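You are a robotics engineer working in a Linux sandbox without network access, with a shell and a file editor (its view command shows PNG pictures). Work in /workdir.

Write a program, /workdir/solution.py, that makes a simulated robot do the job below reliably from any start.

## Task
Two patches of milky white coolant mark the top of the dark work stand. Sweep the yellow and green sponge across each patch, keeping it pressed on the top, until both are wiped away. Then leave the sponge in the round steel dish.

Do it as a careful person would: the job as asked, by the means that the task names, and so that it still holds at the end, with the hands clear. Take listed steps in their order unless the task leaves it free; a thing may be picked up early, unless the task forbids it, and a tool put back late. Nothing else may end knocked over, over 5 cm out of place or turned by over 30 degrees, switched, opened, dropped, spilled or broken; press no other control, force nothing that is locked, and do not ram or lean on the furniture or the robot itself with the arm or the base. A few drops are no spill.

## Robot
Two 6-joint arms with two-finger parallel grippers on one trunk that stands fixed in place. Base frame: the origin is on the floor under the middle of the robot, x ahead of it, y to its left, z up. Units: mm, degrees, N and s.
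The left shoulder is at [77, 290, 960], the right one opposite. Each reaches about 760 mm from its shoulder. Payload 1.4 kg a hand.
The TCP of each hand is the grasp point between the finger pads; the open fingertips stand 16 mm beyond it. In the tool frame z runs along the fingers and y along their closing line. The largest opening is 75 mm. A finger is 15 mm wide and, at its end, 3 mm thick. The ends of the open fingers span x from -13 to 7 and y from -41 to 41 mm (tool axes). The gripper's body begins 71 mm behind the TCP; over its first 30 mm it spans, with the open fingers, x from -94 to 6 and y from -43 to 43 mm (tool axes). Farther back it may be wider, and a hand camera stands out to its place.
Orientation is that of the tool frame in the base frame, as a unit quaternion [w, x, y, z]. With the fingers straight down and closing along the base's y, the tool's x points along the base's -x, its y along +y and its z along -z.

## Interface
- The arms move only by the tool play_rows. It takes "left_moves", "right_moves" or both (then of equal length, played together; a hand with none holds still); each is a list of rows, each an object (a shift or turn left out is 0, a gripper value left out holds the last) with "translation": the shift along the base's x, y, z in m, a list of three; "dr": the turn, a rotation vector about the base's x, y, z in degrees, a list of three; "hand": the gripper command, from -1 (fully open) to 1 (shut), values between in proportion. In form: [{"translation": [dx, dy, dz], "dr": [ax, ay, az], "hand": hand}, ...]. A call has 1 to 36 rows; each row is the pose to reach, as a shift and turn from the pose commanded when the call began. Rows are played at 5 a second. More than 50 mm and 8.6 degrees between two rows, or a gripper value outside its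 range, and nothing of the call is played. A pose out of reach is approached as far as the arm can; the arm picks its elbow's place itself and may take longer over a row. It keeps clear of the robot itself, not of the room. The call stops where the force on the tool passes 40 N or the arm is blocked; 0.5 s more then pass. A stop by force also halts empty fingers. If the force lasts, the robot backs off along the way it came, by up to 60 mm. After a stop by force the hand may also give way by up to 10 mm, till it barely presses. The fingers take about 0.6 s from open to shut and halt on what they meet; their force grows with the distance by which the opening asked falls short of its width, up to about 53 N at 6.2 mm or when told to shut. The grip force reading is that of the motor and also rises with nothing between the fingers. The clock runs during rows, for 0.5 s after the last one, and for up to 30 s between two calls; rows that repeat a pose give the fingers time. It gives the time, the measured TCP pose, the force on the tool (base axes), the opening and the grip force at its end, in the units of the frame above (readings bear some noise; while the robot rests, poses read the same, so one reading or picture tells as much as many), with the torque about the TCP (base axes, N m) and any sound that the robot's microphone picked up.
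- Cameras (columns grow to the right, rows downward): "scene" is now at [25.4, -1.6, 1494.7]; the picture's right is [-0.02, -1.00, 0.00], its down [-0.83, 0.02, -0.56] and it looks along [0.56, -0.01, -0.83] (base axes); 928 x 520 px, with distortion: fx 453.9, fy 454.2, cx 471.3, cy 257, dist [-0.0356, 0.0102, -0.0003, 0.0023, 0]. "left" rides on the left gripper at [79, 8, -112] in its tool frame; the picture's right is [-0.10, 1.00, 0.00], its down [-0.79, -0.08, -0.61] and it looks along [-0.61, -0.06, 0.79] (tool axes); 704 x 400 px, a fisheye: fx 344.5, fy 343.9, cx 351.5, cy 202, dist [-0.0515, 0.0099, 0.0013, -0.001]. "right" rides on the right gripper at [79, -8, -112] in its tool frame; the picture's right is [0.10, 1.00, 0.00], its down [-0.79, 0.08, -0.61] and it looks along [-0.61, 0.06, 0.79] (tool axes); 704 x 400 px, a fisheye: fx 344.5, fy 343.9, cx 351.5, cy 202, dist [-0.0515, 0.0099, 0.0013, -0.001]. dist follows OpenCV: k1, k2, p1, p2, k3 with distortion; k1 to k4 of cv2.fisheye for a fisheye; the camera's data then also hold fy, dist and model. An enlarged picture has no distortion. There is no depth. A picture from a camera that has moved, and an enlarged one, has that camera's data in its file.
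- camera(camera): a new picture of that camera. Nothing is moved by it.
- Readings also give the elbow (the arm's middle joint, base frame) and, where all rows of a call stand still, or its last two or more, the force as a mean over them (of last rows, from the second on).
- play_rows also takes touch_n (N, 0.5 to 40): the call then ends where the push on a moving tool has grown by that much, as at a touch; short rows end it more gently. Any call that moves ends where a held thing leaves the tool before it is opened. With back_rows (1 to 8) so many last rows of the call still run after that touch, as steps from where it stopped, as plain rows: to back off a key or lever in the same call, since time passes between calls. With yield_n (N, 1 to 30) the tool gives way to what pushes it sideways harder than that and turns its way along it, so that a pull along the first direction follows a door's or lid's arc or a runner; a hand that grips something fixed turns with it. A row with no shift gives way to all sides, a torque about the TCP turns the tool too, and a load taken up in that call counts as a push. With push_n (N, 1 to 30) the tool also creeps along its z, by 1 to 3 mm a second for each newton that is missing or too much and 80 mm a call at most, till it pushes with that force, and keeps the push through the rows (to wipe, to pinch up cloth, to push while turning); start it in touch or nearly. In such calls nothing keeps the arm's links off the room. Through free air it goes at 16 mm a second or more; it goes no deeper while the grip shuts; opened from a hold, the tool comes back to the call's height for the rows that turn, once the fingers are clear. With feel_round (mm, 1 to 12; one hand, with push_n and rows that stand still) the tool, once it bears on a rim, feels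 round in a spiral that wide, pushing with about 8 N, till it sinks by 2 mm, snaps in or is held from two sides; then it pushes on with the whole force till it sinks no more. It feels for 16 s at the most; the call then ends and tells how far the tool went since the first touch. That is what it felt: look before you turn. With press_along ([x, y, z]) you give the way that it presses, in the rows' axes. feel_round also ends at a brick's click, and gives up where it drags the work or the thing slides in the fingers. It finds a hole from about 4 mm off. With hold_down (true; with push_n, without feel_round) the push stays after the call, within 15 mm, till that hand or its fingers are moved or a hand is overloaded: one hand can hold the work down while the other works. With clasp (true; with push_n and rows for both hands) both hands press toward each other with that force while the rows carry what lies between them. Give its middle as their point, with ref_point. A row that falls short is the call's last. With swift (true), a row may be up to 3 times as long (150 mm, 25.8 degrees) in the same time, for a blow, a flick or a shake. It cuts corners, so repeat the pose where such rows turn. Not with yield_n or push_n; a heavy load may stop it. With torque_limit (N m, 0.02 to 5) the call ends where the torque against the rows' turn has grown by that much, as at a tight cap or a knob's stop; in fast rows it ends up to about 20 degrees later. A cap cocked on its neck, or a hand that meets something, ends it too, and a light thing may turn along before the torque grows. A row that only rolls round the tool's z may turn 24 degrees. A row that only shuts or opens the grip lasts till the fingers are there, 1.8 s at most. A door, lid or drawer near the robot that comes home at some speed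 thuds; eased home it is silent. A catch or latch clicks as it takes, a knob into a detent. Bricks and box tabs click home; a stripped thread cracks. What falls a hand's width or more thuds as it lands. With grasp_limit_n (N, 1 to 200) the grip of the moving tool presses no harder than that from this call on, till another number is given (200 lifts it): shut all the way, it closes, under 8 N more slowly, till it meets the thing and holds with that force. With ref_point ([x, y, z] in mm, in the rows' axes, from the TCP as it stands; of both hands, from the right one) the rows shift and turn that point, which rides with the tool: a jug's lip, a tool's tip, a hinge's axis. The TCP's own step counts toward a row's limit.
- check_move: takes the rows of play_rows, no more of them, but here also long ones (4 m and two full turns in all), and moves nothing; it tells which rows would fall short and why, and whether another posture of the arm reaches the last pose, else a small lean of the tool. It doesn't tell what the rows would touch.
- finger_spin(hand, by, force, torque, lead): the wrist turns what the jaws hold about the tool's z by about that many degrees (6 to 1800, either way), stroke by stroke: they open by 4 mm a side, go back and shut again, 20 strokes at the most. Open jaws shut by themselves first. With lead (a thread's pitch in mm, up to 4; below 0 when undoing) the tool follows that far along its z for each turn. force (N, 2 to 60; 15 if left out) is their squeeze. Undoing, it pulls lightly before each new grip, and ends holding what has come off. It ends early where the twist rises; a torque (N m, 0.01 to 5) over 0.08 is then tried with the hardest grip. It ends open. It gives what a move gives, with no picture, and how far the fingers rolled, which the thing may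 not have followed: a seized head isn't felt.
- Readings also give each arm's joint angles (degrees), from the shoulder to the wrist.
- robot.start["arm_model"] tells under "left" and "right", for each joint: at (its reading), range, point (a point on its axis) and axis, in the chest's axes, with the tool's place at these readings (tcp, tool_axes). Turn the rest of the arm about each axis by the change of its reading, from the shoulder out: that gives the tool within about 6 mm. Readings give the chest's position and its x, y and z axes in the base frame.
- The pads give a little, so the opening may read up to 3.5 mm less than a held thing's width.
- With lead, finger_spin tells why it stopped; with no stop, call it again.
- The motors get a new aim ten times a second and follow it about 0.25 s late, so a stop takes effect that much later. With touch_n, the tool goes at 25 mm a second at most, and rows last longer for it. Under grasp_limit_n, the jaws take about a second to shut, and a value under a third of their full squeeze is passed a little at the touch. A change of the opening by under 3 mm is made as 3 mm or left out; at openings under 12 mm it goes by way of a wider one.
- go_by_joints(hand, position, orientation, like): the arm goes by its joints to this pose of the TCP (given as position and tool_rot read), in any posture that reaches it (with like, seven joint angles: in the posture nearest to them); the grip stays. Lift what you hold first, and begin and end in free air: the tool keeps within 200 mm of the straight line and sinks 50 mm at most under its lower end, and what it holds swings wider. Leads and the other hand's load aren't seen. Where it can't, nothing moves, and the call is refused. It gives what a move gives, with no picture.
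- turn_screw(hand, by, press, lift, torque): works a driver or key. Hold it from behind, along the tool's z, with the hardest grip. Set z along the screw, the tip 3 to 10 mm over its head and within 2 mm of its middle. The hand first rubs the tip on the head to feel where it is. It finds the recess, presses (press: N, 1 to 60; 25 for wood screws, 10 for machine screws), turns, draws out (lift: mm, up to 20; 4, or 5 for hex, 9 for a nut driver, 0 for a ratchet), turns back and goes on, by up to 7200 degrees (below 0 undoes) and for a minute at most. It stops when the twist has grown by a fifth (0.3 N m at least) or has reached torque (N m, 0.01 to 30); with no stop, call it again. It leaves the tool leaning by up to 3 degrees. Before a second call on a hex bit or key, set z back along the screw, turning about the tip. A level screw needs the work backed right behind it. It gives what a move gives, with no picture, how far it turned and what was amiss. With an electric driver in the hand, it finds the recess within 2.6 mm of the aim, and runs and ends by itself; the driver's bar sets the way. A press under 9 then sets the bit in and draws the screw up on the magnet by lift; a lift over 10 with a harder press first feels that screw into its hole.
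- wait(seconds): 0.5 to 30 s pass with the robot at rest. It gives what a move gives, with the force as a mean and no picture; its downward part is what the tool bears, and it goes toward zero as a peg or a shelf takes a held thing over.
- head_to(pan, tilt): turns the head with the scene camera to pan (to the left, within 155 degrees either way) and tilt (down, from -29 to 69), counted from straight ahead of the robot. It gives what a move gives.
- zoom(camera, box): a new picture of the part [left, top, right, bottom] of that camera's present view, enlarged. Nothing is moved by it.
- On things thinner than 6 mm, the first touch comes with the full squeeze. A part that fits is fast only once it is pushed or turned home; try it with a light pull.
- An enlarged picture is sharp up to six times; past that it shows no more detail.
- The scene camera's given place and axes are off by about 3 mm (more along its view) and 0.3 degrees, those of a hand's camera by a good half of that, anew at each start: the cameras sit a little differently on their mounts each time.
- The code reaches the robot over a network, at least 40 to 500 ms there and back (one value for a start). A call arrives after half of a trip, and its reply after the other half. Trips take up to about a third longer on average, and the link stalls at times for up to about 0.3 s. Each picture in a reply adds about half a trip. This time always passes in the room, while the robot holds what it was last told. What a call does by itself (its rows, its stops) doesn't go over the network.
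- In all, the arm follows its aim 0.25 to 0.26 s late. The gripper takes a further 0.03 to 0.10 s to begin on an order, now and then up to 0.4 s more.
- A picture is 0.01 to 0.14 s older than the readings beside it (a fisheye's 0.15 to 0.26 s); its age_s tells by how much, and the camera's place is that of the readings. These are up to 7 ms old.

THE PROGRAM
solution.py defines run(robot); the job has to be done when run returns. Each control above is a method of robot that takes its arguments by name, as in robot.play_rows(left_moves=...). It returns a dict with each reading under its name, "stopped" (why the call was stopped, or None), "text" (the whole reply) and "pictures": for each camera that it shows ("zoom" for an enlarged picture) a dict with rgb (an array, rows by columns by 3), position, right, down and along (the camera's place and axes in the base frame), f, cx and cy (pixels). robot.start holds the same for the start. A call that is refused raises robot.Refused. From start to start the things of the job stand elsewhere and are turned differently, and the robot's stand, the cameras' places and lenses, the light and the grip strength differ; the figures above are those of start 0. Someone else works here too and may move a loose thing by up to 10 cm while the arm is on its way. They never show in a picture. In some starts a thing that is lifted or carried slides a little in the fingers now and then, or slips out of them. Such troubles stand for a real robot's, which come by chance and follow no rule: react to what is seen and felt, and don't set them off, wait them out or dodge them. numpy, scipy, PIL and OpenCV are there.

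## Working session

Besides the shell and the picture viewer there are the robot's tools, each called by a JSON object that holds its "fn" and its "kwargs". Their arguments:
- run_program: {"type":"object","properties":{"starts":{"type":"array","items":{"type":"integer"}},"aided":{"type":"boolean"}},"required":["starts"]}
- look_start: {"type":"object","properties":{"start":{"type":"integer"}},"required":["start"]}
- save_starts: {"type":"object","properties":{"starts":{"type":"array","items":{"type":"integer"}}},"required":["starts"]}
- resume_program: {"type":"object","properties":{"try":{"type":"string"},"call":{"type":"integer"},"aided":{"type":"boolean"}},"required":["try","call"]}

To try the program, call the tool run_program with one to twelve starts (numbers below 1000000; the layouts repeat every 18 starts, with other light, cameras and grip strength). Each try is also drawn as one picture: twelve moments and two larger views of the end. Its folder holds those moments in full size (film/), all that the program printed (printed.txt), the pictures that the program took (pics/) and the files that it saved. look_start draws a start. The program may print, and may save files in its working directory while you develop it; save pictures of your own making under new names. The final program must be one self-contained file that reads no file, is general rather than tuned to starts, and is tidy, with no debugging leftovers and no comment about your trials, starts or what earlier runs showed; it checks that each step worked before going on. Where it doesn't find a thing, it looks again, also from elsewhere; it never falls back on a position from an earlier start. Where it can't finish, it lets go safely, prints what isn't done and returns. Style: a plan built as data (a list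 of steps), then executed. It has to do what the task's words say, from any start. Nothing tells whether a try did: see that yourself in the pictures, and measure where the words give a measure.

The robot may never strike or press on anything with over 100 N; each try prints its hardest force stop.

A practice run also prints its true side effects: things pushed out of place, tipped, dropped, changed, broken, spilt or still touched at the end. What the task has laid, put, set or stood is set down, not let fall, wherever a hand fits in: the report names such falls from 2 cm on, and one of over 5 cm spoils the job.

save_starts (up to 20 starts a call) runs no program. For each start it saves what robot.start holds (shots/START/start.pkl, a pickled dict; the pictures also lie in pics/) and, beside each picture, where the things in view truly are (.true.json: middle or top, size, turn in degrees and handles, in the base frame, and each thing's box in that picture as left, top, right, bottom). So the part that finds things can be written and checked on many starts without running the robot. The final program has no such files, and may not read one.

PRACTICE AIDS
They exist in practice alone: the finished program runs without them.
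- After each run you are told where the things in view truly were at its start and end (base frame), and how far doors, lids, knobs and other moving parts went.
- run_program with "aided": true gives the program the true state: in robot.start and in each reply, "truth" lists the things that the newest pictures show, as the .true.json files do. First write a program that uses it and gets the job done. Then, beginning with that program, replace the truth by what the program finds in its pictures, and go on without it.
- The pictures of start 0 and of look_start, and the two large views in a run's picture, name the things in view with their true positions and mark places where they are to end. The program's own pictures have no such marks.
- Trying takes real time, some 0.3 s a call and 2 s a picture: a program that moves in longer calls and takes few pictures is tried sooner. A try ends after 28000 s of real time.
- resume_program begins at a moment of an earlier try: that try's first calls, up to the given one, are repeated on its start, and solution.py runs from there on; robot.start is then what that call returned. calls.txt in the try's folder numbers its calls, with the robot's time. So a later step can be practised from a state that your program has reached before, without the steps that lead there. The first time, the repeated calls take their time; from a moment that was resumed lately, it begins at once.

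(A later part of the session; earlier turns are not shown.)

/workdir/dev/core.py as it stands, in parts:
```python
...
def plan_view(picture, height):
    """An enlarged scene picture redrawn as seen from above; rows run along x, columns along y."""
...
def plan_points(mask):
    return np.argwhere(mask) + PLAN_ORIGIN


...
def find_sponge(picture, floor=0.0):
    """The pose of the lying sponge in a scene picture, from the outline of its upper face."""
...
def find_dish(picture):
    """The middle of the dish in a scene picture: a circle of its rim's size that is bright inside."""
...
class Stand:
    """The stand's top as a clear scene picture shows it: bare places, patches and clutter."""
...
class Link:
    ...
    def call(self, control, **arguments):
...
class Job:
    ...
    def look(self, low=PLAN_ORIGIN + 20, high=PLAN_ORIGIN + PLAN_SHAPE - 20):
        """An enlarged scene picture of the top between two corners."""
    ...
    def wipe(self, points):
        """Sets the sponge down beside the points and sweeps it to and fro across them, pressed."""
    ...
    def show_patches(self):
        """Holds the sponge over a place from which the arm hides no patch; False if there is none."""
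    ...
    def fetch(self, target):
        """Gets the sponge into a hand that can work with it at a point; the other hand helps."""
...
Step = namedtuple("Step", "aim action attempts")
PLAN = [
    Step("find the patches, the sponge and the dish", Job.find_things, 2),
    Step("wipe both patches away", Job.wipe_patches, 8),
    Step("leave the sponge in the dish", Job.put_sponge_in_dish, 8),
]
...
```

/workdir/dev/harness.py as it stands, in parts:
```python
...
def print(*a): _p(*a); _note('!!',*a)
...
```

```bash
cd /workdir && sed -n 860,1400p dev/core.py; echo ------; cat dev/harness.py
```

```text
                    and self.clear(way[2:] @ self.hold.grasp, GRIPPER, heights).all()):
                break
        self.lift(height)
        goal = self.tool_for(shifted(place, UP * height))
        hand.move(shifted(goal, UP * (hand.aim[2, 3] - hand.pose[2, 3])), 20)
        self.check_hold()

    def touch_down(self, place, force, deepest):
        """Lowers the sponge onto a place; returns the force reading in free air."""
        hand, goal = self.hold.hand, self.tool_for(place)
        hand.settle(shifted(goal, UP * 11), (4, 4, 3))
        return hand.lower(goal[2, 3], force, deepest)

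    def set_down(self, place):
        """Sets the sponge on a place, opens the jaws and draws the fingers back along themselves."""
        self.touch_down(place, force=2.0, deepest=4)
        hand, self.hold = self.hold.hand, None
        hand.grip(OPEN)
        hand.move(backed_off(hand.aim, HOVER + 15), 12)

    def sweeps_over(self, points):
        """Strokes that carry the sponge broadside right across the points, from bare top to bare
        top: the poses at their ends, along the line that keeps farthest from other things."""
        hand = self.hold.hand
        options = []
        for yaw, overrun in product(range(-120, 121, 10), (SPONGE_WIDTH / 2 + 4, 12)):
            axes = turn(UP * yaw)[:2, :2]
            low, high = (points @ axes).min(0), (points @ axes).max(0)
            middle, spread = (low[0] + high[0]) / 2, max(8, (high[0] - low[0]) / 2 - 22)
            lanes = [[lying_at(axes @ (middle + side * spread, along), yaw)
                      for along in np.linspace(low[1] - overrun, high[1] + overrun, 5)]
                     for side in (0, 1, -1)]
            options.append((overrun, np.array(lanes)))
        poses = np.array([lanes.reshape(-1, 4, 4) for _, lanes in options])
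        tools = np.array([[self.tool_for(pose) for pose in row] for row in poses])
        bends = self.bends(hand, tools, self.obstacles(15))
        soles = transform(poses, SPONGE_SOLE)
        room = plan_lookup(ndimage.distance_transform_edt(self.obstacles(0) == 0), soles)
        room = room.min((1, 2))
        inset = plan_lookup(self.stand.inset, poses[..., :3, 3]).min(1)
        swing = np.array([abs(heading(row[0]) - heading(self.held_pose())) for row in poses])
        score = (np.minimum(room, 35) + np.minimum(inset, 55) / 2 - swing / 15
                 + np.minimum(bends, EASY_BEND + 10) / 2 + [overrun / 2 for overrun, _ in options])
        score[(bends < EASY_BEND - 10) | (room < 3) | (inset < 15)] = -np.inf
        if np.isinf(score.max()):
            raise Trouble("there is no room to sweep across a patch")
        lanes = options[int(score.argmax())][1][:, (0, -1)]
        return lanes[:, np.argsort(-plan_lookup(self.stand.inset, lanes[0, :, :3, 3]))]

    def wipe(self, points):
        """Sets the sponge down beside the points and sweeps it to and fro across them, pressed."""
        hand = self.hold.hand
        self.dish_has_moved()
        for _ in range(3):
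            lanes = self.sweeps_over(points)
            self.carry(lanes[0, 0])
            unloaded = self.touch_down(lanes[0, 0], force=4.5, deepest=10)
            if not self.dish_has_moved():
                break
        level, lag, presses = hand.aim[2, 3], np.zeros((2, 2)), []
        for lane, end in product((0, 1, 2, 0), (1, 0)):
            goal = self.tool_for(lanes[lane, end])
            for _ in range(2):
                aim = make_pose(np.r_[goal[:2, 3] + lag[end], level], goal[:3, :3])
                hand.move(aim, 13, rest=2)
                lag[end] = np.clip((aim - hand.pose)[:2, 3], -38, 38)
                if np.linalg.norm((goal - hand.pose)[:2, 3]) < 15:
                    break
            if not hand.squeezing:
                raise Trouble("the sponge has slipped out of the jaws")
            presses.append(hand.support - unloaded)
            press, depth = np.mean(presses[-2:]), (goal - hand.pose)[2, 3]
            if press > 7 or depth > 12:
                level += 2
            elif press < 3 and depth < 9:
                level -= 2
        self.lift(25)
        self.check_hold()

    def show_patches(self):
        """Holds the sponge over a place from which the arm hides no patch; False if there is none."""
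        hand, eye = self.hold.hand, self.scene["position"]
        places = self.free_places()
        tools = np.array([self.tool_for(shifted(place, UP * 25)) for place in places])
        joints = hand.model.solve(tools)[1]
        links = [(joints[:, a] + s * (joints[:, b] - joints[:, a]))[:, None]
                 for a, b in ((1, 2), (2, 3), (3, 5)) for s in np.linspace(0, 1, 5)]
        gripper = [transform(tools, GRIPPER), transform(places, SPONGE_SOLE) + UP * 25]
        distance = ndimage.distance_transform_edt(sum(self.patches) == 0)
        view = np.full(len(places), 35.0)
        for parts, radius in ((links, 50), (gripper, 8)):
            points = np.concatenate(parts, 1)
            scale = (eye[2] - TOP) / (eye[2] - points[..., 2])
            shadow = eye[:2] + scale[..., None] * (points[..., :2] - eye[:2])
            view = np.minimum(view, (plan_lookup(distance, shadow) - radius * scale).min(1))
        best = int(np.argmax(view - self.efforts(places) / 20))
        if view[best] > 12:
            self.carry(places[best])
        return view[best] > 12

    def note_remains(self):
        """Looks closely at where the patches were and keeps what is left of each."""
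        points = plan_points(sum(self.patches))
        picture = self.look(points.min(0) - 60, points.max(0) + 60)
        found = [remains(picture, patch) for patch in self.patches]
        self.unwiped = [left for left in found if len(left)]

    def meeting_place(self, taker):
        """The midst of the places where the sponge can be set down for the other hand to take."""
        found = self.best_grasp(taker, self.free_places())
        good = [] if found is None else [place for place in found[1] if abs(heading(place)) < 91]
        if not good:
            raise Trouble("there is no place that both hands reach")
        spots = np.array([(*place[:2, 3], heading(place)) for place in good])
        return good[int(np.linalg.norm(spots - spots.mean(0), axis=1).argmin())]

    def fetch(self, target):
        """Gets the sponge into a hand that can work with it at a point; the other hand helps."""
        near, far = sorted(self.hands, key=lambda hand: np.linalg.norm(hand.model.base - target))
        for _ in range(6):
            if self.hold and (self.hold.hand is near or self.reaches(target)):
                return
            if self.hold:
                place = self.meeting_place(near)
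                self.carry(place)
                self.set_down(place)
            self.survey()
            if not any(self.pick_up(hand) or self.draw_nearer(hand) for hand in (near, far)):
                break
        raise Trouble("the sponge lies out of reach")

    def place_in_dish(self):
        """The pose over the dish's middle that is reached with the least turn of the held sponge."""
        here = heading(self.held_pose())
        places = [lying_at(self.dish, yaw)
                  for yaw in sorted(range(-90, 91, 10), key=lambda yaw: abs(yaw - here))]
        tools = [[self.tool_for(shifted(place, UP * up)) for up in (DISH_FLOOR, 70)]
                 for place in places]
        best = self.easiest(self.hold.hand, tools, self.obstacles(12))
        if best is None:
            raise Trouble("the dish cannot be reached with this grasp")
        return places[best]

    def sponge_in_dish(self):
        self.survey()
        return np.linalg.norm(self.sponge[:2, 3] - self.dish) < 16

    def recover(self):
        """Sets the sponge down on a free place if it is held, opens the jaws and clears the hands."""
        if self.hold and self.hold.hand.squeezing:
            places = self.free_places()
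            place = places[int(self.efforts(places).argmin())]
            self.carry(place)
            self.set_down(place)
        self.hold = None
        for hand in self.hands:
            if hand.reading("finger_gap") < 70:
                hand.grip(OPEN)
            if hand.pose[2, 3] < TOP + 60:
                hand.move(backed_off(hand.pose, HOVER), 12)
            hand.park()

    # The steps of the plan. Each first sees to what it needs, so it can be begun again.

    def find_things(self):
        self.recover()
        self.survey()
        self.unwiped = [plan_points(grown(patch, 3)) for patch in self.patches]

    def wipe_patches(self):
        for _ in range(3):
            while self.unwiped:
                self.fetch(self.unwiped[0].mean(0))
                self.wipe(self.unwiped[0])
                self.unwiped.pop(0)
            if self.hold and not self.show_patches():
                self.recover()
            self.note_remains()
            if not self.unwiped:
                return
        raise Trouble("coolant is still seen on the top")

    def put_sponge_in_dish(self):
        if not self.hold and self.sponge_in_dish():
            return
        self.fetch(self.dish)
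        for _ in range(4):
            place = self.place_in_dish()
            self.carry(place, int(DISH_HEIGHT) + 18)
            self.hold.hand.settle(self.tool_for(shifted(place, UP * (DISH_HEIGHT + 10))), (3, 3, 5))
            if not self.dish_has_moved():
                break
        self.set_down(shifted(place, UP * DISH_FLOOR))
        if not self.sponge_in_dish():
            raise Trouble("the sponge does not lie in the dish")


Step = namedtuple("Step", "aim action attempts")

PLAN = [
    Step("find the patches, the sponge and the dish", Job.find_things, 2),
    Step("wipe both patches away", Job.wipe_patches, 8),
    Step("leave the sponge in the dish", Job.put_sponge_in_dish, 8),
]


def attempt(action, job, what):
    """Runs an action and tells whether it worked."""
    try:
        action(job)
    except Trouble as trouble:
        print(f"Trying to {what}: {trouble}.")
        return False
    return True


def run(robot):
    job = Job(robot)
    for index, step in enumerate(PLAN):
        for _ in range(step.attempts):
            if attempt(step.action, job, step.aim):
                break
            attempt(Job.recover, job, "let go and clear the hands")
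        else:
            print("Not done: " + "; ".join(left.aim for left in PLAN[index:]) + ".")
            return
    print("Done: both patches are wiped away and the sponge lies in the dish.")
------


# ---- development harness
import pickle as _pk, traceback as _tb, sys as _sys
_run = run
_T = []
def _note(*a): _T.append(' '.join(str(x) for x in a))
class _Spy:
    def __init__(s, robot): s._r=robot; s.start=robot.start; s.Refused=robot.Refused; s.log=[]
    def __getattr__(s, name):
        def f(**kw):
            r=getattr(s._r,name)(**kw)
            who=[]; fr=_sys._getframe(2)
            while fr and fr.f_code.co_name!='attempt': who.append(fr.f_code.co_name); fr=fr.f_back
            who='<'.join(w for w in who if w not in('play','call','f','g','move','picture','fetch','<genexpr>','sponge_end','wipe_patches','put_sponge_in_dish','outline_in_jaws'))
            s.log.append((name,dict(kw,who=who),r))
            line=f"{len(s.log)} {who}"
            if name=='play_rows':
                h='left' if 'left_moves' in kw else 'right'
                line+=f" t{r['clock']} {h[0]} n{len(kw[h+'_moves'])} {r[h+'_position']} F{r[h+'_contact_force']} g{r[h+'_finger_gap']}/{r[h+'_grip_force']} q{[int(x) for x in r[h+'_joint angles']]} {r['stopped'] or ''}"
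                if 'sound' in r['text'] or 'heard' in r['text']: line+=' SOUND '+' '.join(l for l in r['text'].split('\n') if 'sound' in l or 'heard' in l)
            else:
                for t in r.get('truth') or []:
                    if t['name'] in('sponge','steel parts dish'): line+=f" {t['name'][:6]}{t['centre']}"
            _note(line)
            return r
        return f
def _wrap(name,show):
    o=globals()[name]
    def g(*a,**k):
        r=o(*a,**k); _note('   ',name,show(r)); return r
    globals()[name]=g
_wrap('fit_sponge',lambda r: None if r is None else (r[:3,3].round(1).tolist(),round(float(heading(r)),1),np.degrees(r[:2,2]).round(1).tolist()))
_wrap('find_dish',lambda r:r); _wrap('find_sponge',lambda r:None if r is None else (r[:2,3].round(1).tolist(),round(float(heading(r))))); _wrap('remains',len); _wrap('find_jaws',lambda r:r); _wrap('find_sponge_end',lambda r:r)
_p=print
def print(*a): _p(*a); _note('!!',*a)
def run(robot):
    spy=_Spy(robot)
    try: _run(spy)
    except Exception: print(_tb.format_exc()[-900:])
    finally:
        _pk.dump(spy.log,open('log.pkl','wb')); open('trace.txt','w').write('\n'.join(_T)+'\n')
```

```bash
cd /workdir && ls runs && cat dev/t14.py && cat dev/t19.py && cat dev/pics.py && cat dev/tr.sh dev/ev.sh dev/why.sh && cat dev/t12.py
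```

```text
002_start17
003_start17
004_start17
005_start17
006_start0
006_start1
006_start2
006_start3
006_start4
006_start5
006_start6
006_start7
007_start17
007_start4
008_start17
008_start4
009_start17
010_start10
010_start9
011_start17
011_start9
012_start17
013_start17
014_start17
015_start17
016_start10
016_start17
016_start8
016_start9
017_start18
017_start19
017_start20
017_start21
017_start22
017_start9
018_start22
018_start23
018_start24
018_start25
018_start29
018_start30
018_start31
018_start32
019_start33
019_start34
019_start35
019_start36
019_start37
019_start38
019_start39
019_start40
019_start41
019_start42
019_start43
019_start44
import sys,pickle,numpy as np
# strokes: measured end, aim - pose, force, true sponge
for d in sys.argv[1:]:
    log=pickle.load(open(f'runs/{d}/log.pkl','rb')); aim={}; print(d); n=0
    for i,(name,k,r) in enumerate(log):
        if name!='play_rows': continue
        h='left' if 'left_moves' in k else 'right'; p=np.array(r[h+'_position'])
        if h not in aim: aim[h]=p.copy(); continue
        aim[h]=p.copy() if r['stopped'] else aim[h]+1000*np.array(k[h+'_moves'][-1]['translation'])
        w=k['who']; nxt=log[i+1][1]['who'] if i+1<len(log) else ''
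        if w=='wipe' or w.startswith('stroke') or (w.startswith('lower') and 'wipe' in w and not nxt.startswith('lower')):
            print(f" {i+1} {w[:5]} {p.round().astype(int).tolist()} lag{(aim[h]-p).round().astype(int).tolist()} F{np.round(r[h+'_contact_force']).astype(int).tolist()}".replace(', ',','),end='\n' if n%2 else ' |'); n+=1
    print()
import sys; sys.path.insert(0,'dev')
import core
from core import *
import pickle,glob,os
F=[]
def feat(region,view,bare,known):
    ring=grown(region,18)&~grown(region,12)&~known
    if region.sum()>8000 or not (ring&bare).any(): return 0
    inside,around=view[region].mean(0),view[bare].mean(0)
    lift=inside.mean()-np.median(view[ring&bare])
    if lift<20: return 0
    h=hull_points(region); (_,_),rad=cv2.minEnclosingCircle(h)
    F.append((plan_points(region).mean(0),(ring&bare).sum()/ring.sum(),inside[2]/inside[1]/(around[2]/around[1]),inside.mean(),lift,region.sum(),region.sum()/cv2.contourArea(h),region.sum()/(np.pi*rad**2)))
    return 0
Stand._patch_score=staticmethod(feat)
cache='dev/zooms.pkl'; Z=pickle.load(open(cache,'rb')) if os.path.exists(cache) else {}
for d in sorted(glob.glob('runs/0[01][1-9]_*')+glob.glob('runs/0[2-9][0-9]_*')):
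    if d in Z or int(d[5:8])<7 or int(d[5:8]) in(12,13,14,15) or not os.path.exists(d+'/log.pkl'): continue
    log=pickle.load(open(d+'/log.pkl','rb')); z=[l[2] for l in log if l[0]=='zoom']
    if z: Z[d]=z[0]['pictures']['zoom']
pickle.dump(Z,open(cache,'wb'))
if __name__=='__main__':
  P,N=[],[]; seen=set()
  for d,p in Z.items():
    s=d.split('start')[1]
    if s in seen: continue
    seen.add(s); F.clear(); S=Stand(p,find_dish(p),find_sponge(p)); c=plan_points(S.inset>0).mean(0); n=0
    for f in F:
        real=min(np.linalg.norm(f[0]-c-o) for o in((-123,-8),(-92,-159)))<30; n+=real
        (P if real else N).append((s,)+f[1:])
    if n!=2: print('count',s,n)
  np.set_printoptions(precision=2,suppress=True,linewidth=150)
  A=np.array([x[1:] for x in P]); print(len(seen),'ring blue mean lift area solid circ'); print(A.min(0),np.median(A,0),A.max(0),sep='\n')
  for x in sorted(N,key=lambda x:-x[1])[:8]: print(x[0],np.array(x[1:]))
import sys,pickle,cv2,numpy as np
# usage: pics.py cols width run:call,call ...
cols,w=int(sys.argv[1]),int(sys.argv[2]); ims=[]
for a in sys.argv[3:]:
    d,cs=a.split(':'); log=pickle.load(open(f'runs/{d}/log.pkl','rb'))
    for c in cs.split(','):
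        n,k,r=log[int(c)-1]; im=list(r['pictures'].values())[0]['rgb'][...,::-1].copy()
        im=cv2.resize(im,(w,int(w*im.shape[0]/im.shape[1])),interpolation=cv2.INTER_AREA)
        cv2.putText(im,f"{d}:{c} {k['who'][:30]}",(4,14),0,0.45,(0,0,255),1); ims.append(im)
h=max(i.shape[0] for i in ims); ims=[np.vstack([i,np.zeros((h-i.shape[0],w,3),np.uint8)]) for i in ims]
while len(ims)%cols: ims.append(np.zeros_like(ims[0]))
cv2.imwrite('view/a.jpg',np.vstack([np.hstack(ims[i:i+cols]) for i in range(0,len(ims),cols)]))
#!/bin/bash
# tr.sh run from to  (call numbers)
sed -e 's/ steel \[[^]]*\]//; s/\.0\([],]\)/\1/g; s/<line_up<pick_up//; s/<touch_down//; s/, /,/g' runs/$1/trace.txt | awk -v a=$2 -v b=$3 '/^[0-9]/{n=$1} n>=a && n<=b' | cut -c1-${4:-125}
#!/bin/bash
# ev.sh run... : hold readings, stops and sounds in brief
for r in "$@"; do echo "$r: ends $(grep find_sponge_end runs/$r/trace.txt | awk '{printf "%s ",$2}') rem $(grep remains runs/$r/trace.txt | grep -v '^[0-9]' | awk '{printf "%s ",$2}') jaws $(grep find_jaws runs/$r/trace.txt | awk '{printf "%.1f ",$2}')"; grep -E 'stopped|SOUND|blocked' runs/$r/trace.txt | grep -v '^[0-9]* grip' | sed 's/ t[0-9].*q\[[^]]*\]//' | cut -c1-150 | head -4; done
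#!/bin/bash
# why.sh run before [max]: the lines before each trouble
sed -e 's/ steel \[[^]]*\]//; s/\.0\([],]\)/\1/g; s/<line_up<pick_up//; s/<touch_down//; s/, /,/g' runs/$1/trace.txt | grep -m${3:-3} -B$2 '^!! Try' | cut -c1-140
import sys; sys.path.insert(0,'dev')
from core import *
import pickle
def job_from(run,call=None):
    log=pickle.load(open(f'runs/{run}/log.pkl','rb'))
    class R:
        class Refused(Exception): pass
    r=R(); r.start=pickle.load(open('shots/0/start.pkl','rb')); J=Job(r)
    zs=[l[2]['pictures']['zoom'] for l in log if l[0]=='zoom']
    p=zs[0] if call is None else log[call-1][2]['pictures']['zoom']
    J.dish,J.sponge=find_dish(p),find_sponge(p); J.stand=Stand(p,J.dish,J.sponge)
    J.patches=sorted(J.stand.patches,key=lambda q:q.any(0).argmax()); J.unwiped=[plan_points(grown(q,3)) for q in J.patches]
    J.scene=next(l[2]['pictures']['scene'] for l in log if l[0]=='camera'); return J
if __name__=='__main__':
    J=job_from(sys.argv[1]); h=J.hands[1]
    bearing=h.model.bearing(J.sponge[:2,3]); print(J.sponge[:3,3],heading(J.sponge),bearing)
    for along,pitch in product((8,-8),range(20,51,5)):
        lean=pointing_down(bearing,pitch); t=make_pose(J.sponge[:3,3]+turn(UP*bearing)@[along,0,16]-lean@FINGERTIP,lean)
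        P=transform(t,GRIPPER); b=plan_lookup(J.obstacles(10),P)
        print(along,pitch,h.model.solve([t])[0].round(),J.clear([t],GRIPPER,J.obstacles(10)),[(p.round().tolist(),float(x)) for p,x in zip(P,b) if x>0 and p[2]-TOP<x+8][:2])
    H=J.obstacles(4)
    for d in (0,20,40,60,90,120):
        pl=shifted(J.sponge,turn(UP*bearing)@[-d,0,0]); P=transform(pl,SPONGE_SOLE); b=plan_lookup(H,P); print(d,[(p[:2].round().tolist(),float(x)) for p,x in zip(P,b) if x>0][:3])
```

```bash
cd /workdir && ls runs/019_start40 runs/019_start40/pics | head -120; cat runs/019_start40/trace.txt | cut -c1-170 | grep -n "wipe\|remains" | head -120
```

```text
runs/019_start40:
calls.txt
film
film.png
log.pkl
pics
printed.txt
solution.py
trace.txt

runs/019_start40/pics:
000_left.json
000_left.png
000_right.json
000_right.png
000_scene.json
000_scene.png
005_scene.json
005_scene.png
006_zoom.json
006_zoom.png
007_zoom.json
007_zoom.png
011_right.json
011_right.png
036_zoom.json
036_zoom.png
040_right.json
040_right.png
045_right.json
045_right.png
047_right.json
047_right.png
051_right.json
051_right.png
059_right.json
059_right.png
065_right.json
065_right.png
068_right.json
068_right.png
072_right.json
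072_right.png
073_zoom.json
073_zoom.png
076_right.json
076_right.png
093_zoom.json
093_zoom.png
110_right.json
110_right.png
111_zoom.json
111_zoom.png
113_right.json
113_right.png
127_zoom.json
127_zoom.png
142_right.json
142_right.png
145_right.json
145_right.png
146_zoom.json
146_zoom.png
147_zoom.json
147_zoom.png
150_right.json
150_right.png
164_zoom.json
164_zoom.png
178_right.json
178_right.png
180_right.json
180_right.png
181_zoom.json
181_zoom.png
184_right.json
184_right.png
196_zoom.json
196_zoom.png
199_left.json
199_left.png
205_left.json
205_left.png
207_left.json
207_left.png
210_left.json
210_left.png
217_left.json
217_left.png
224_left.json
224_left.png
227_left.json
227_left.png
230_left.json
230_left.png
233_left.json
233_left.png
239_zoom.json
239_zoom.png
254_zoom.json
254_zoom.png
78:60 look<dish_has_moved<wipe sponge[555.0, -78.0, 762.0] steel [438.0, 152.0, 741.0]
80:61 carry<wipe t80.4 r n13 [540.1, -116.2, 790.2] F[-8.7, -3.9, 0.8] g31.7/9.0 q[23, 58, 0, 61, 51, 112, 71] 
81:62 check_hold<carry<wipe sponge[540.0, -116.0, 776.0] steel [438.0, 152.0, 741.0]
83:63 settle<touch_down<wipe t82.0 r n3 [540.0, -118.1, 765.0] F[-3.2, -2.3, 2.6] g31.7/9.2 q[23, 60, 0, 61, 48, 112, 71] 
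84:64 lower<touch_down<wipe t83.4 r n3 [540.6, -118.6, 763.7] F[0.8, 0.3, 1.1] g31.7/9.1 q[23, 60, 0, 61, 48, 112, 71] 
85:65 lower<touch_down<wipe t84.7 r n3 [540.0, -118.7, 759.9] F[-1.7, 0.1, 1.3] g31.7/9.4 q[23, 61, 0, 61, 48, 112, 71] 
86:66 lower<touch_down<wipe t86.0 r n3 [541.3, -118.3, 758.0] F[-0.1, 0.1, 1.7] g31.7/9.2 q[23, 61, 0, 62, 47, 112, 71] 
87:67 lower<touch_down<wipe t87.3 r n3 [540.7, -118.8, 754.6] F[-0.3, 0.6, 2.4] g31.7/9.5 q[23, 61, 0, 62, 46, 112, 71] 
88:68 lower<touch_down<wipe t88.7 r n3 [541.4, -118.7, 752.2] F[0.4, 1.0, 2.1] g31.7/9.3 q[23, 62, 0, 62, 46, 112, 71] 
89:69 lower<touch_down<wipe t90.0 r n3 [541.4, -118.5, 751.4] F[-2.7, -0.7, 4.5] g31.7/9.4 q[23, 62, 0, 62, 46, 112, 71] 
90:70 lower<touch_down<wipe t91.3 r n3 [541.7, -118.5, 750.5] F[-1.6, -0.3, 3.2] g31.7/9.9 q[23, 62, 0, 62, 46, 112, 71] 
91:71 lower<touch_down<wipe t92.7 r n3 [541.8, -118.4, 749.2] F[-3.8, -0.6, 3.9] g31.7/9.8 q[23, 62, 0, 62, 45, 112, 71] 
92:72 lower<touch_down<wipe t94.0 r n3 [542.4, -118.2, 748.4] F[-0.2, -0.3, 4.0] g31.7/9.6 q[23, 62, 0, 62, 45, 112, 71] 
93:73 lower<touch_down<wipe t95.3 r n3 [542.6, -118.2, 746.9] F[-2.3, -1.8, 4.8] g31.7/10.4 q[23, 62, 0, 62, 45, 112, 71] 
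94:74 lower<touch_down<wipe t96.7 r n3 [543.4, -118.0, 746.2] F[-0.9, 0.0, 5.5] g31.7/10.7 q[23, 62, 0, 62, 45, 113, 71] 
95:75 lower<touch_down<wipe t98.0 r n3 [543.3, -118.3, 744.8] F[-3.2, -1.9, 5.7] g32.0/10.5 q[23, 62, 0, 62, 45, 113, 71] 
96:76 look<dish_has_moved<wipe sponge[543.0, -118.0, 737.0] steel [438.0, 152.0, 741.0]
98:77 wipe t101.7 r n13 [473.4, -188.5, 742.8] F[3.2, 3.0, 3.8] g31.7/10.3 q[18, 40, 0, 109, 10, 111, 66] 
99:78 wipe t103.7 r n6 [439.1, -207.0, 742.5] F[3.4, 1.9, 4.4] g31.7/10.0 q[17, 34, 0, 121, 4, 111, 65] 
100:79 wipe t107.6 r n16 [540.3, -133.1, 742.5] F[-7.1, -3.9, 7.4] g31.4/10.8 q[23, 62, 0, 63, 45, 115, 70] 
101:80 wipe t111.6 r n16 [447.5, -216.6, 742.5] F[4.0, 3.2, 3.4] g31.0/11.4 q[15, 35, 0, 120, 3, 111, 63] 
102:81 wipe t115.7 r n17 [549.6, -130.2, 743.3] F[-7.3, -4.4, 6.2] g31.0/11.1 q[22, 65, 0, 58, 47, 115, 70] 
103:82 wipe t120.0 r n18 [430.8, -194.1, 742.1] F[3.2, 2.3, 4.5] g31.0/11.1 q[20, 34, 0, 122, 3, 112, 68] 
104:83 wipe t124.2 r n17 [530.2, -108.6, 743.1] F[-5.3, -5.3, 7.0] g31.4/11.5 q[26, 63, 0, 62, 47, 116, 73] 
105:84 wipe t128.3 r n17 [439.0, -202.3, 742.2] F[3.1, 3.6, 3.8] g31.0/10.8 q[18, 34, 0, 121, 3, 111, 66] 
106:85 wipe t132.4 r n17 [539.8, -118.4, 743.3] F[-5.8, -5.5, 6.9] g31.4/11.0 q[24, 64, 0, 60, 47, 115, 72] 
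107:86 settle<lift<wipe t133.7 r n3 [537.8, -114.0, 751.1] F[4.0, 0.9, -2.3] g31.0/10.0 q[24, 63, 0, 60, 49, 114, 72] 
108:87 settle<lift<wipe t135.1 r n3 [535.6, -111.4, 771.0] F[3.4, 2.1, -2.4] g30.7/9.5 q[24, 61, 0, 58, 52, 114, 72] 
109:88 check_hold<wipe sponge[536.0, -114.0, 756.0] steel [438.0, 152.0, 741.0]
111:89 look<dish_has_moved<wipe sponge[536.0, -114.0, 756.0] steel [438.0, 152.0, 741.0]
113:90 carry<wipe t141.4 r n24 [494.8, -2.9, 789.3] F[-2.5, -2.3, 0.4] g30.7/9.6 q[31, 58, 0, 62, 44, 68, -56] 
114:91 check_hold<carry<wipe sponge[497.0, -7.0, 773.0] steel [438.0, 152.0, 741.0]
116:92 settle<touch_down<wipe t143.2 r n3 [493.4, 0.0, 765.9] F[0.5, -0.5, 1.6] g30.7/9.7 q[31, 60, 0, 63, 40, 68, -56] 
117:93 settle<touch_down<wipe t144.2 r n1 [491.1, -1.4, 759.2] F[-5.7, -2.4, 1.7] g30.7/9.4 q[31, 60, 0, 64, 39, 68, -56] 
118:94 lower<touch_down<wipe t145.5 r n3 [489.6, -1.8, 757.3] F[-4.9, -3.0, 0.6] g30.7/9.6 q[31, 60, 0, 64, 40, 68, -56] 
119:95 lower<touch_down<wipe t146.9 r n3 [489.6, -1.8, 755.2] F[-4.6, -3.1, 1.6] g31.0/9.9 q[31, 60, 0, 64, 39, 68, -56] 
120:96 lower<touch_down<wipe t148.2 r n3 [489.9, -1.7, 753.7] F[-6.0, -3.0, 2.6] g31.0/9.8 q[31, 61, 0, 64, 39, 68, -56] 
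121:97 lower<touch_down<wipe t149.5 r n3 [490.4, -1.3, 752.9] F[-2.6, -1.3, 2.7] g31.0/10.1 q[31, 61, 0, 64, 39, 68, -56] 
122:98 lower<touch_down<wipe t150.8 r n3 [490.6, -0.7, 751.9] F[-3.4, -2.1, 3.8] g31.0/10.9 q[31, 61, 0, 64, 39, 68, -56] 
123:99 lower<touch_down<wipe t152.2 r n3 [491.1, -0.8, 751.3] F[-2.2, -1.7, 3.3] g31.0/10.5 q[31, 61, 0, 64, 39, 68, -56] 
124:100 lower<touch_down<wipe t153.5 r n3 [491.4, -0.5, 749.6] F[-4.3, -3.2, 4.6] g31.0/10.4 q[31, 61, 0, 64, 38, 68, -56] 
125:101 lower<touch_down<wipe t154.8 r n3 [491.8, -0.2, 748.8] F[-2.4, -1.5, 4.7] g31.0/11.0 q[31, 61, 0, 64, 38, 68, -56] 
126:102 lower<touch_down<wipe t156.1 r n3 [492.0, 0.4, 747.8] F[-2.7, -3.2, 5.5] g31.0/10.7 q[31, 61, 0, 64, 38, 68, -56] 
127:103 look<dish_has_moved<wipe sponge[493.0, -4.0, 737.0] steel [438.0, 152.0, 741.0]
129:104 wipe t159.1 r n9 [437.4, 10.5, 747.3] F[4.8, 1.2, 2.6] g31.0/10.8 q[36, 48, 0, 92, 16, 70, -51] 
130:105 wipe t160.8 r n5 [410.8, 4.2, 747.4] F[4.5, 2.6, 2.6] g31.0/10.3 q[38, 44, 0, 101, 9, 70, -50] 
131:106 wipe t163.7 r n11 [486.1, 9.4, 746.5] F[-7.1, -3.0, 6.1] g31.0/10.5 q[32, 62, 0, 64, 37, 66, -55] 
132:107 wipe t166.6 r n11 [412.3, 10.5, 746.5] F[5.3, 1.3, 4.2] g31.0/10.2 q[38, 44, 0, 100, 9, 70, -49] 
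133:108 wipe t169.8 r n12 [493.5, 13.0, 746.3] F[-7.4, -2.0, 6.4] g31.0/11.2 q[32, 64, 0, 60, 39, 66, -55] 
134:109 wipe t173.1 r n13 [408.3, -11.2, 746.4] F[5.1, 1.2, 4.5] g31.0/10.8 q[36, 42, 0, 105, 7, 69, -51] 
135:110 wipe t176.2 r n12 [490.3, -13.3, 745.6] F[-8.8, -2.1, 6.1] g31.0/10.9 q[29, 60, 0, 67, 37, 65, -58] 
136:111 wipe t179.3 r n12 [411.1, -5.0, 746.1] F[5.0, 0.3, 4.2] g31.0/10.6 q[37, 43, 0, 104, 8, 70, -51] 
137:112 wipe t182.4 r n12 [493.2, -1.9, 746.1] F[-7.0, -1.9, 6.9] g31.0/10.8 q[30, 62, 0, 64, 38, 65, -57] 
138:113 settle<lift<wipe t183.8 r n3 [493.4, -4.3, 752.2] F[4.3, 3.4, 0.0] g31.0/10.2 q[30, 61, 0, 63, 40, 66, -57] 
139:114 settle<lift<wipe t185.1 r n3 [490.8, -11.2, 767.8] F[-0.6, 0.5, -2.9] g30.7/10.0 q[30, 59, 0, 63, 43, 67, -57] 
140:115 check_hold<wipe sponge[490.0, -12.0, 751.0] steel [438.0, 152.0, 741.0]
146:119 look<note_remains sponge[535.0, -36.0, 776.0] steel [438.0, 152.0, 741.0]
147:    remains 0
148:    remains 55
149:120 look<dish_has_moved<wipe sponge[535.0, -36.0, 776.0] steel [438.0, 152.0, 741.0]
151:121 carry<wipe t190.9 r n4 [473.2, -3.1, 765.4] F[6.6, 3.3, -1.3] g30.7/9.7 q[32, 56, 0, 70, 38, 68, -54] 
152:122 check_hold<carry<wipe sponge[474.0, -7.0, 748.0] steel [438.0, 152.0, 741.0]
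154:123 settle<touch_down<wipe t192.1 r n1 [474.9, 0.1, 765.4] F[0.7, 0.3, -0.8] g30.7/9.0 q[32, 56, 0, 70, 37, 68, -55] 
155:124 settle<touch_down<wipe t193.0 r n1 [476.5, 2.6, 765.2] F[4.5, 1.9, -0.3] g30.7/9.6 q[33, 56, 0, 71, 36, 68, -55] 
156:125 lower<touch_down<wipe t194.3 r n3 [476.6, 2.6, 764.7] F[0.5, -0.3, -0.6] g30.7/10.0 q[33, 56, 0, 71, 36, 68, -55] 
157:126 lower<touch_down<wipe t195.7 r n3 [477.2, 3.7, 764.6] F[0.4, 0.2, 1.6] g30.7/9.5 q[33, 56, 0, 71, 35, 68, -55] 
158:127 lower<touch_down<wipe t197.0 r n3 [477.7, 3.9, 763.3] F[0.1, -0.5, 1.5] g30.7/10.1 q[33, 56, 0, 71, 35, 68, -55] 
159:128 lower<touch_down<wipe t198.3 r n3 [477.1, 3.9, 760.5] F[-1.4, -1.8, 2.1] g30.7/9.8 q[33, 56, 0, 71, 34, 68, -55] 
160:129 lower<touch_down<wipe t199.7 r n3 [477.1, 4.0, 757.8] F[0.8, 0.1, 2.0] g30.7/9.6 q[33, 57, 0, 72, 34, 68, -55] 
161:130 lower<touch_down<wipe t201.0 r n3 [477.1, 4.3, 755.4] F[0.1, 0.0, 1.5] g31.0/9.7 q[33, 57, 0, 72, 34, 68, -55] 
162:131 lower<touch_down<wipe t202.3 r n3 [477.5, 4.2, 754.3] F[-1.3, -1.5, 1.5] g31.0/9.9 q[33, 57, 0, 72, 33, 68, -55] 
163:132 lower<touch_down<wipe t203.7 r n3 [477.9, 4.3, 752.8] F[1.4, 1.1, 2.4] g31.0/10.1 q[33, 57, 0, 72, 33, 68, -55] 
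164:133 lower<touch_down<wipe t205.0 r n3 [478.0, 4.7, 752.0] F[-2.2, -0.7, 3.8] g31.0/10.3 q[33, 57, 0, 72, 33, 68, -55] 
165:134 lower<touch_down<wipe t206.3 r n3 [478.5, 5.0, 750.4] F[-2.8, -2.0, 4.2] g31.0/11.2 q[33, 57, 0, 72, 32, 68, -55] 
166:135 look<dish_has_moved<wipe sponge[480.0, 1.0, 738.0] steel [438.0, 152.0, 741.0]
168:136 wipe t208.8 r n7 [432.8, 9.1, 749.4] F[4.8, 1.7, 1.5] g31.0/10.1 q[36, 48, 0, 91, 18, 70, -51] 
169:137 wipe t210.3 r n4 [410.6, 2.6, 749.2] F[5.6, 2.0, 0.9] g31.0/10.1 q[37, 44, 0, 99, 13, 70, -50] 
170:138 wipe t212.9 r n9 [471.1, 7.6, 748.6] F[-6.4, -2.2, 4.2] g31.0/10.9 q[33, 58, 0, 71, 34, 67, -54] 
171:139 wipe t215.4 r n9 [410.8, 12.4, 749.0] F[6.4, 2.0, 1.5] g31.0/10.2 q[38, 45, 0, 97, 13, 70, -49] 
172:140 wipe t217.9 r n9 [471.8, 12.8, 748.8] F[-6.6, -2.3, 4.9] g31.0/10.5 q[33, 58, 0, 70, 34, 67, -53] 
173:141 wipe t220.7 r n10 [409.6, -8.3, 748.5] F[4.5, 1.1, 2.5] g31.0/10.4 q[36, 43, 0, 102, 11, 69, -51] 
174:142 wipe t223.4 r n10 [476.3, -11.3, 748.4] F[-6.9, -1.5, 4.3] g31.0/10.5 q[31, 57, 0, 74, 33, 66, -56] 
175:143 wipe t226.1 r n10 [412.9, -2.2, 748.2] F[4.7, 0.8, 2.7] g31.0/10.6 q[37, 44, 0, 100, 12, 70, -50] 
176:144 wipe t228.6 r n9 [472.7, 1.6, 748.0] F[-7.1, -2.0, 4.7] g31.0/11.0 q[32, 57, 0, 72, 33, 66, -55] 
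177:145 settle<lift<wipe t230.0 r n3 [470.4, -2.2, 754.9] F[5.7, 3.6, -2.9] g31.0/9.7 q[32, 57, 0, 72, 36, 67, -55] 
178:146 settle<lift<wipe t231.1 r n2 [473.2, -3.2, 774.0] F[-0.7, 0.1, -2.7] g30.7/9.4 q[32, 55, 0, 70, 39, 67, -55] 
179:147 check_hold<wipe sponge[473.0, -4.0, 757.0] steel [438.0, 152.0, 741.0]
184:150 look<note_remains sponge[535.0, -36.0, 773.0] steel [438.0, 152.0, 741.0]
185:    remains 0
186:    remains 0
271:!! Done: both patches are wiped away and the sponge lies in the dish.
```

```bash
cd /workdir && cat > dev/t20.py <<'EOF'
# cache: first survey zoom + every note_remains zoom + last survey zoom per run
import sys; sys.path.insert(0,'dev')
from core import *
import pickle,glob,os
cache='dev/rem.pkl'; Z=pickle.load(open(cache,'rb')) if os.path.exists(cache) else {}
for d in sorted(glob.glob('runs/01[6-9]_*')+glob.glob('runs/0[2-9][0-9]_*')):
    if d in Z or not os.path.exists(d+'/log.pkl'): continue
    log=pickle.load(open(d+'/log.pkl','rb'))
    z=[(i+1,l[1]['who'],l[2]['pictures']['zoom']) for i,l in enumerate(log) if l[0]=='zoom']
    if not z: continue
    sv=[x for x in z if 'survey' in x[1]]
    Z[d]=dict(first=sv[0][2],rem=[(x[0],x[2]) for x in z if 'note_remains' in x[1]],last=sv[-1][2])
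pickle.dump(Z,open(cache,'wb'))
print(len(Z))
EOF
python3 dev/t20.py
cat > dev/t21.py <<'EOF'
import sys; sys.path.insert(0,'dev')
from core import *
import pickle
Z=pickle.load(open('dev/rem.pkl','rb'))
sel=sys.argv[1:]
rows=[]
for d,z in Z.items():
    if not z['rem'] or (sel and not any(s in d for s in sel)): continue
    p=z['first']; S=Stand(p,find_dish(p),find_sponge(p))
    P=sorted(S.patches,key=lambda q:q.any(0).argmax())
    if len(P)!=2: continue
    tiles=[]
    for q in P:
        c=np.argwhere(q).mean(0).astype(int)
        pic=z['rem'][0][1]
        v=plan_view(pic,0)[c[0]-50:c[0]+50,c[1]-50:c[1]+50]
        m=np.median(v,(0,1)); v=np.clip(128+(v-m)*5,0,255).astype(np.uint8)[...,::-1].copy()
        tiles.append(v)
    t=np.hstack(tiles); cv2.putText(t,d[5:].replace('_start',':'),(2,11),0,0.4,(0,0,255),1); rows.append(t)
while len(rows)%6: rows.append(np.zeros_like(rows[0]))
cv2.imwrite('view/a.jpg',np.vstack([np.hstack([np.pad(r,((0,4),(0,6),(0,0))) for r in rows[i:i+6]]) for i in range(0,len(rows),6)]),[1,92])
EOF
python3 dev/t21.py
```

```text
30
```

View /workdir/view/a.jpg

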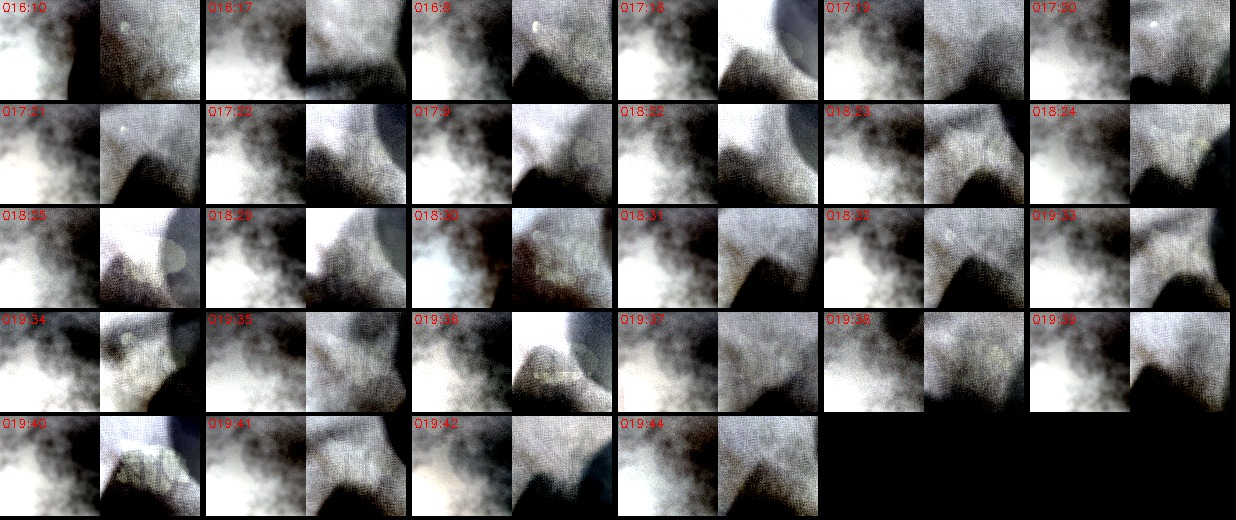

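```bash
cd /workdir && cat > dev/t22.py <<'EOF'
import sys,pickle,numpy as np
log=pickle.load(open('runs/019_start40/log.pkl','rb'))
for t in log[104][2]['truth']: print(t)
print(log[104][2]['text'][:1500])
EOF
python3 dev/t22.py | cut -c1-600; cat runs/019_start40/printed.txt | head -20
```

```text
{'name': 'sponge', 'centre': [417.0, 1.0, 737.0], 'corners': [[451.0, -40.0, 728.0], [449.0, 41.0, 731.0], [386.0, 42.0, 749.0], [387.0, -43.0, 747.0]], 'top_z': 757.0}
{'name': 'steel parts dish', 'centre': [438.0, 152.0, 741.0], 'size': [150.0, 146.0, 42.0], 'yaw': -10.0, 'tilt': 0, 'foot_top_z': [720.0, 762.0]}
{'name': 'dark work stand', 'centre': [575.0, 0.0, 360.0], 'size': [520.0, 450.0, 720.0], 'yaw': -90.0, 'tilt': 0, 'foot_top_z': [0.0, 720.0]}
{'name': 'cast angle bracket', 'centre': [671.0, 51.0, 742.0], 'size': [70.0, 40.0, 45.0], 'yaw': -108.0, 'tilt': 0, 'foot_top_z': [720.0, 765.0]}
{'name': 'cast angle bracket', 'centre': [669.0, 151.0, 742.0], 'size': [70.0, 40.0, 45.0], 'yaw': -69.0, 'tilt': 0, 'foot_top_z': [720.0, 765.0]}
{'name': 'stepped steel shaft', 'centre': [650.0, -228.0, 762.0], 'size': [32.0, 32.0, 85.0], 'yaw': 120.0, 'tilt': 0, 'foot_top_z': [720.0, 805.0]}
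{'name': 'hex key', 'centre': [715.0, -140.0, 722.0], 'size': [95.0, 36.0, 5.0], 'yaw': -80.0, 'tilt': 0, 'foot_top_z': [720.0, 725.0], 'handles': [[698.0, -133.0, 722.0]]}
{'name': 'round aluminium billet', 'centre': [755.0, 20.0, 740.0], 'size': [50.0, 50.0, 40.0], 'yaw': -30.0, 'tilt': 0, 'foot_top_z': [720.0, 760.0]}
{'name': 'low pedestal fan rotor', 'centre': [236.0, 621.0, 900.0], 'moves': 'turns', 'axis': [0.41, 0.91, 0.0], 'pivot': [240.0, 630.0, 900.0], 'now': 0.0, 'shut_open': [0.0, 360.0]}
{'name': 'stepped steel shaft', 'centre': [765.0, -60.0, 762.0], 'size': [32.0, 32.0, 85.0], 'yaw': -60.0, 'tilt': 0, 'foot_top_z': [720.0, 805.0]}
{'name': 'turned pulley', 'centre': [755.0, 110.0, 733.0], 'size': [60.0, 60.0, 26.0], 'yaw': 0.0, 'tilt': 0, 'foot_top_z': [720.0, 746.0]}
{'name': 'round aluminium billet', 'centre': [760.0, 200.0, 740.0], 'size': [50.0, 50.0, 40.0], 'yaw': 30.0, 'tilt': 0, 'foot_top_z': [720.0, 760.0]}
{'name': 'stepped steel shaft', 'centre': [765.0, -225.0, 762.0], 'size': [32.0, 32.0, 85.0], 'yaw': -90.0, 'tilt': 0, 'foot_top_z': [720.0, 805.0]}
clock: 160.8
left_position: [240.0, 283.4, 999.1]
left_tool_rot: [0.043, -0.001, 0.999, 0.0]
left_contact_force: [-0.2, 0.3, -0.5]
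left_mean force: [-0.12, -0.32, 0.05]
left_ft_torque: [0.02, -0.04, -0.01]
left_finger_gap: 74.9
left_grip_force: 0.0
left_joint angles: [4.6, -14.7, 0.0, 112.3, 77.4, 90.4, 4.6]
left_elbow: [13.0, 304.0, 1215.1]
right_position: [410.8, 4.2, 747.4]
right_tool_rot: [-0.222, 0.697, -0.667, -0.144]
right_contact_force: [4.5, 2.6, 2.6]
right_mean force: [6.04, 2.52, 2.06]
right_ft_torque: [-0.02, -0.03, 0.04]
right_finger_gap: 31.0
right_grip_force: 10.3
right_joint angles: [38.0, 44.1, 0.0, 101.9, 9.8, 70.4, -50.3]
right_elbow: [221.0, -175.0, 1148.9]
right joints allow a turn about the tool's z of: [170.0, -60.0]
chest position: [0.1, 0.0, 959.9]
chest axes: [[1.0, 0.0, 0.0], [0.0, 1.0, 0.0], [0.0, 0.0, 1.0]]
head pan, tilt: [0.0, 57.9]
Done: both patches are wiped away and the sponge lies in the dish.
```

```bash
cd /workdir && cat > dev/t23.py <<'EOF'
import sys; sys.path.insert(0,'dev')
from core import *
import pickle
Z=pickle.load(open('dev/rem.pkl','rb'))
rows=[]
for s in sys.argv[1:]:
    d='runs/'+s; z=Z[d]
    p=z['first']; S=Stand(p,find_dish(p),find_sponge(p))
    P=sorted(S.patches,key=lambda q:q.any(0).argmax())
    tiles=[]
    for q in P:
        c=np.argwhere(q).mean(0).astype(int)
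        for pic,g in ((p,1),(z['rem'][0][1],5),(z['last'],5)):
            v=plan_view(pic,0)[c[0]-50:c[0]+50,c[1]-50:c[1]+50]
            m=np.median(v,(0,1)); v=np.clip(128+(v-m)*g,0,255).astype(np.uint8)[...,::-1].copy()
            v=cv2.resize(v,None,fx=2,fy=2,interpolation=cv2.INTER_CUBIC)
            tiles.append(v)
    t=np.hstack(tiles); cv2.putText(t,d[5:].replace('_start',':'),(2,11),0,0.4,(0,0,255),1); rows.append(t)
cv2.imwrite('view/a.jpg',np.vstack(rows),[1,92])
EOF
python3 dev/t23.py 019_start40 018_start25 016_start8 019_start34
```

```text
(no output)
```

View /workdir/view/a.jpg

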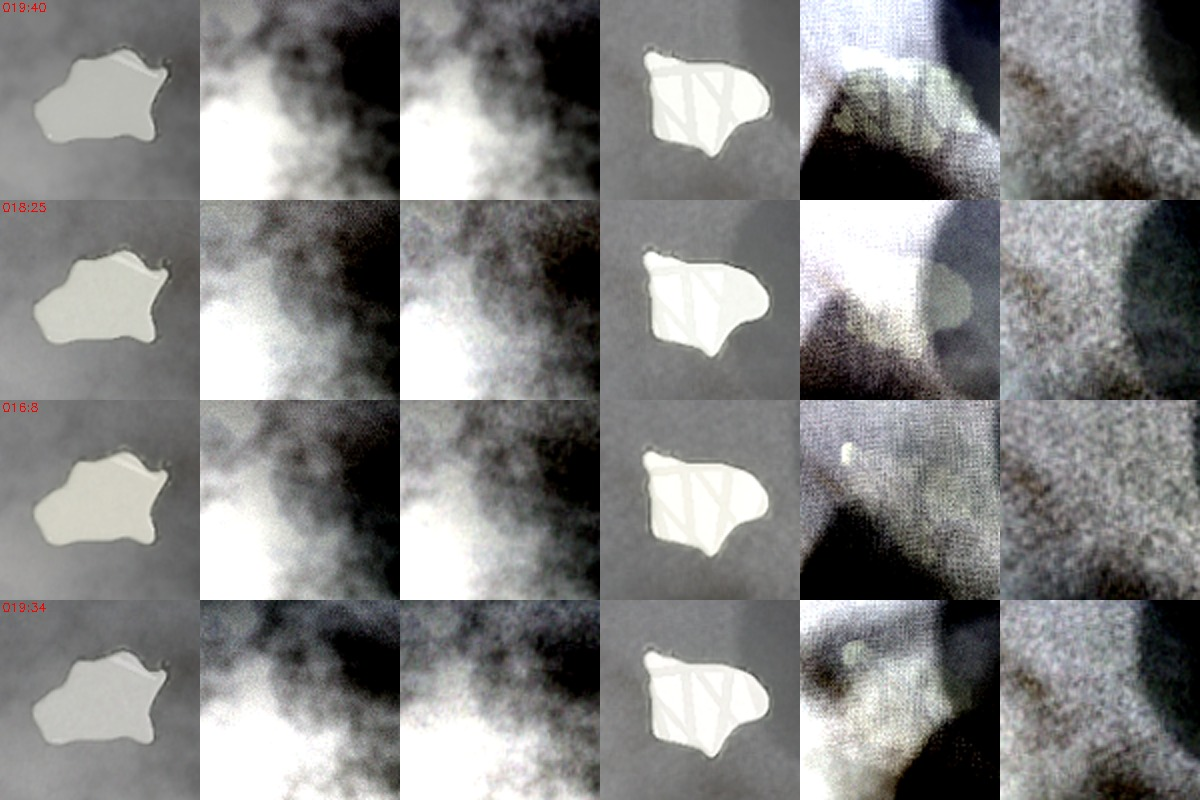

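```bash
cd /workdir && sed -e "s/pic=z\['rem'\]\[0\]\[1\]/pic=z['last']/" dev/t21.py > dev/t21b.py && python3 dev/t21b.py
```

```text
(no output)
```

View /workdir/view/a.jpg

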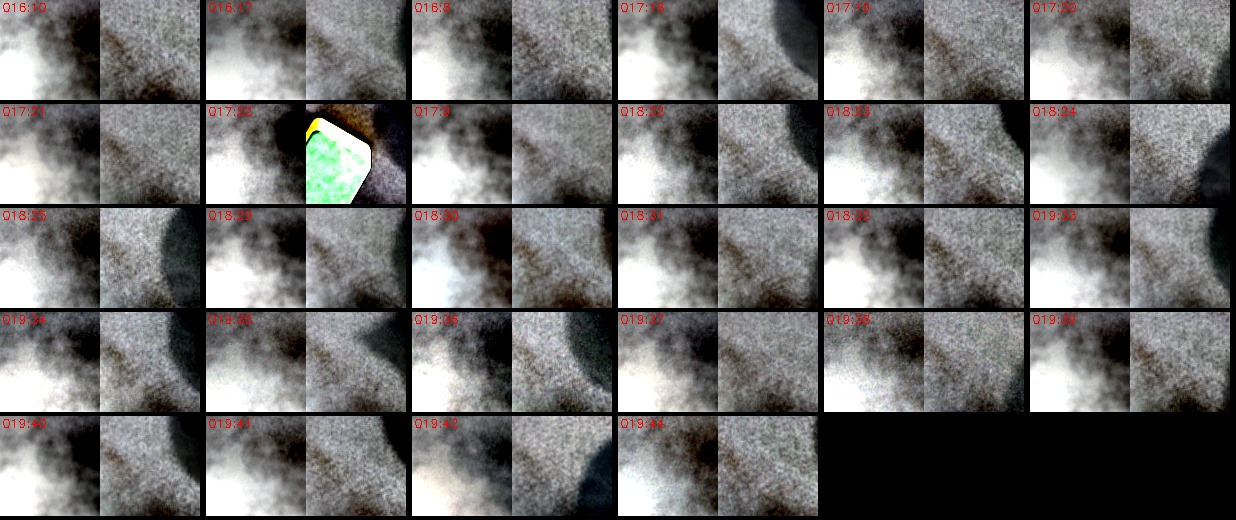

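```bash
cd /workdir && cat > dev/exp_strokes.py <<'EOF'

def _wp(self):
    pts=list(self.unwiped); allp=plan_points(sum(self.patches))
    def shot(): self.look(allp.min(0)-60,allp.max(0)+60)
    for k in (0,1):
        for n in range(3):
            self.fetch(pts[k].mean(0)); self.wipe(pts[k]); self.show_patches(); shot()
            if n==0:
                for _ in range(2): self.link.call('wait',seconds=20); shot()
PLAN[1]=Step('exp',_wp,1); del PLAN[2]
EOF
sed 's/product((0, 1, 2, 0), (1, 0))/product((0,), (1,) if len(self.link.robot.log)<0 else (1, 0))/' dev/core.py > /tmp/c.py && cat /tmp/c.py dev/harness.py dev/exp_strokes.py > solution.py && grep -n "for lane, end" solution.py
```

```text
920:        for lane, end in product((0,), (1,) if len(self.link.robot.log)<0 else (1, 0)):
```

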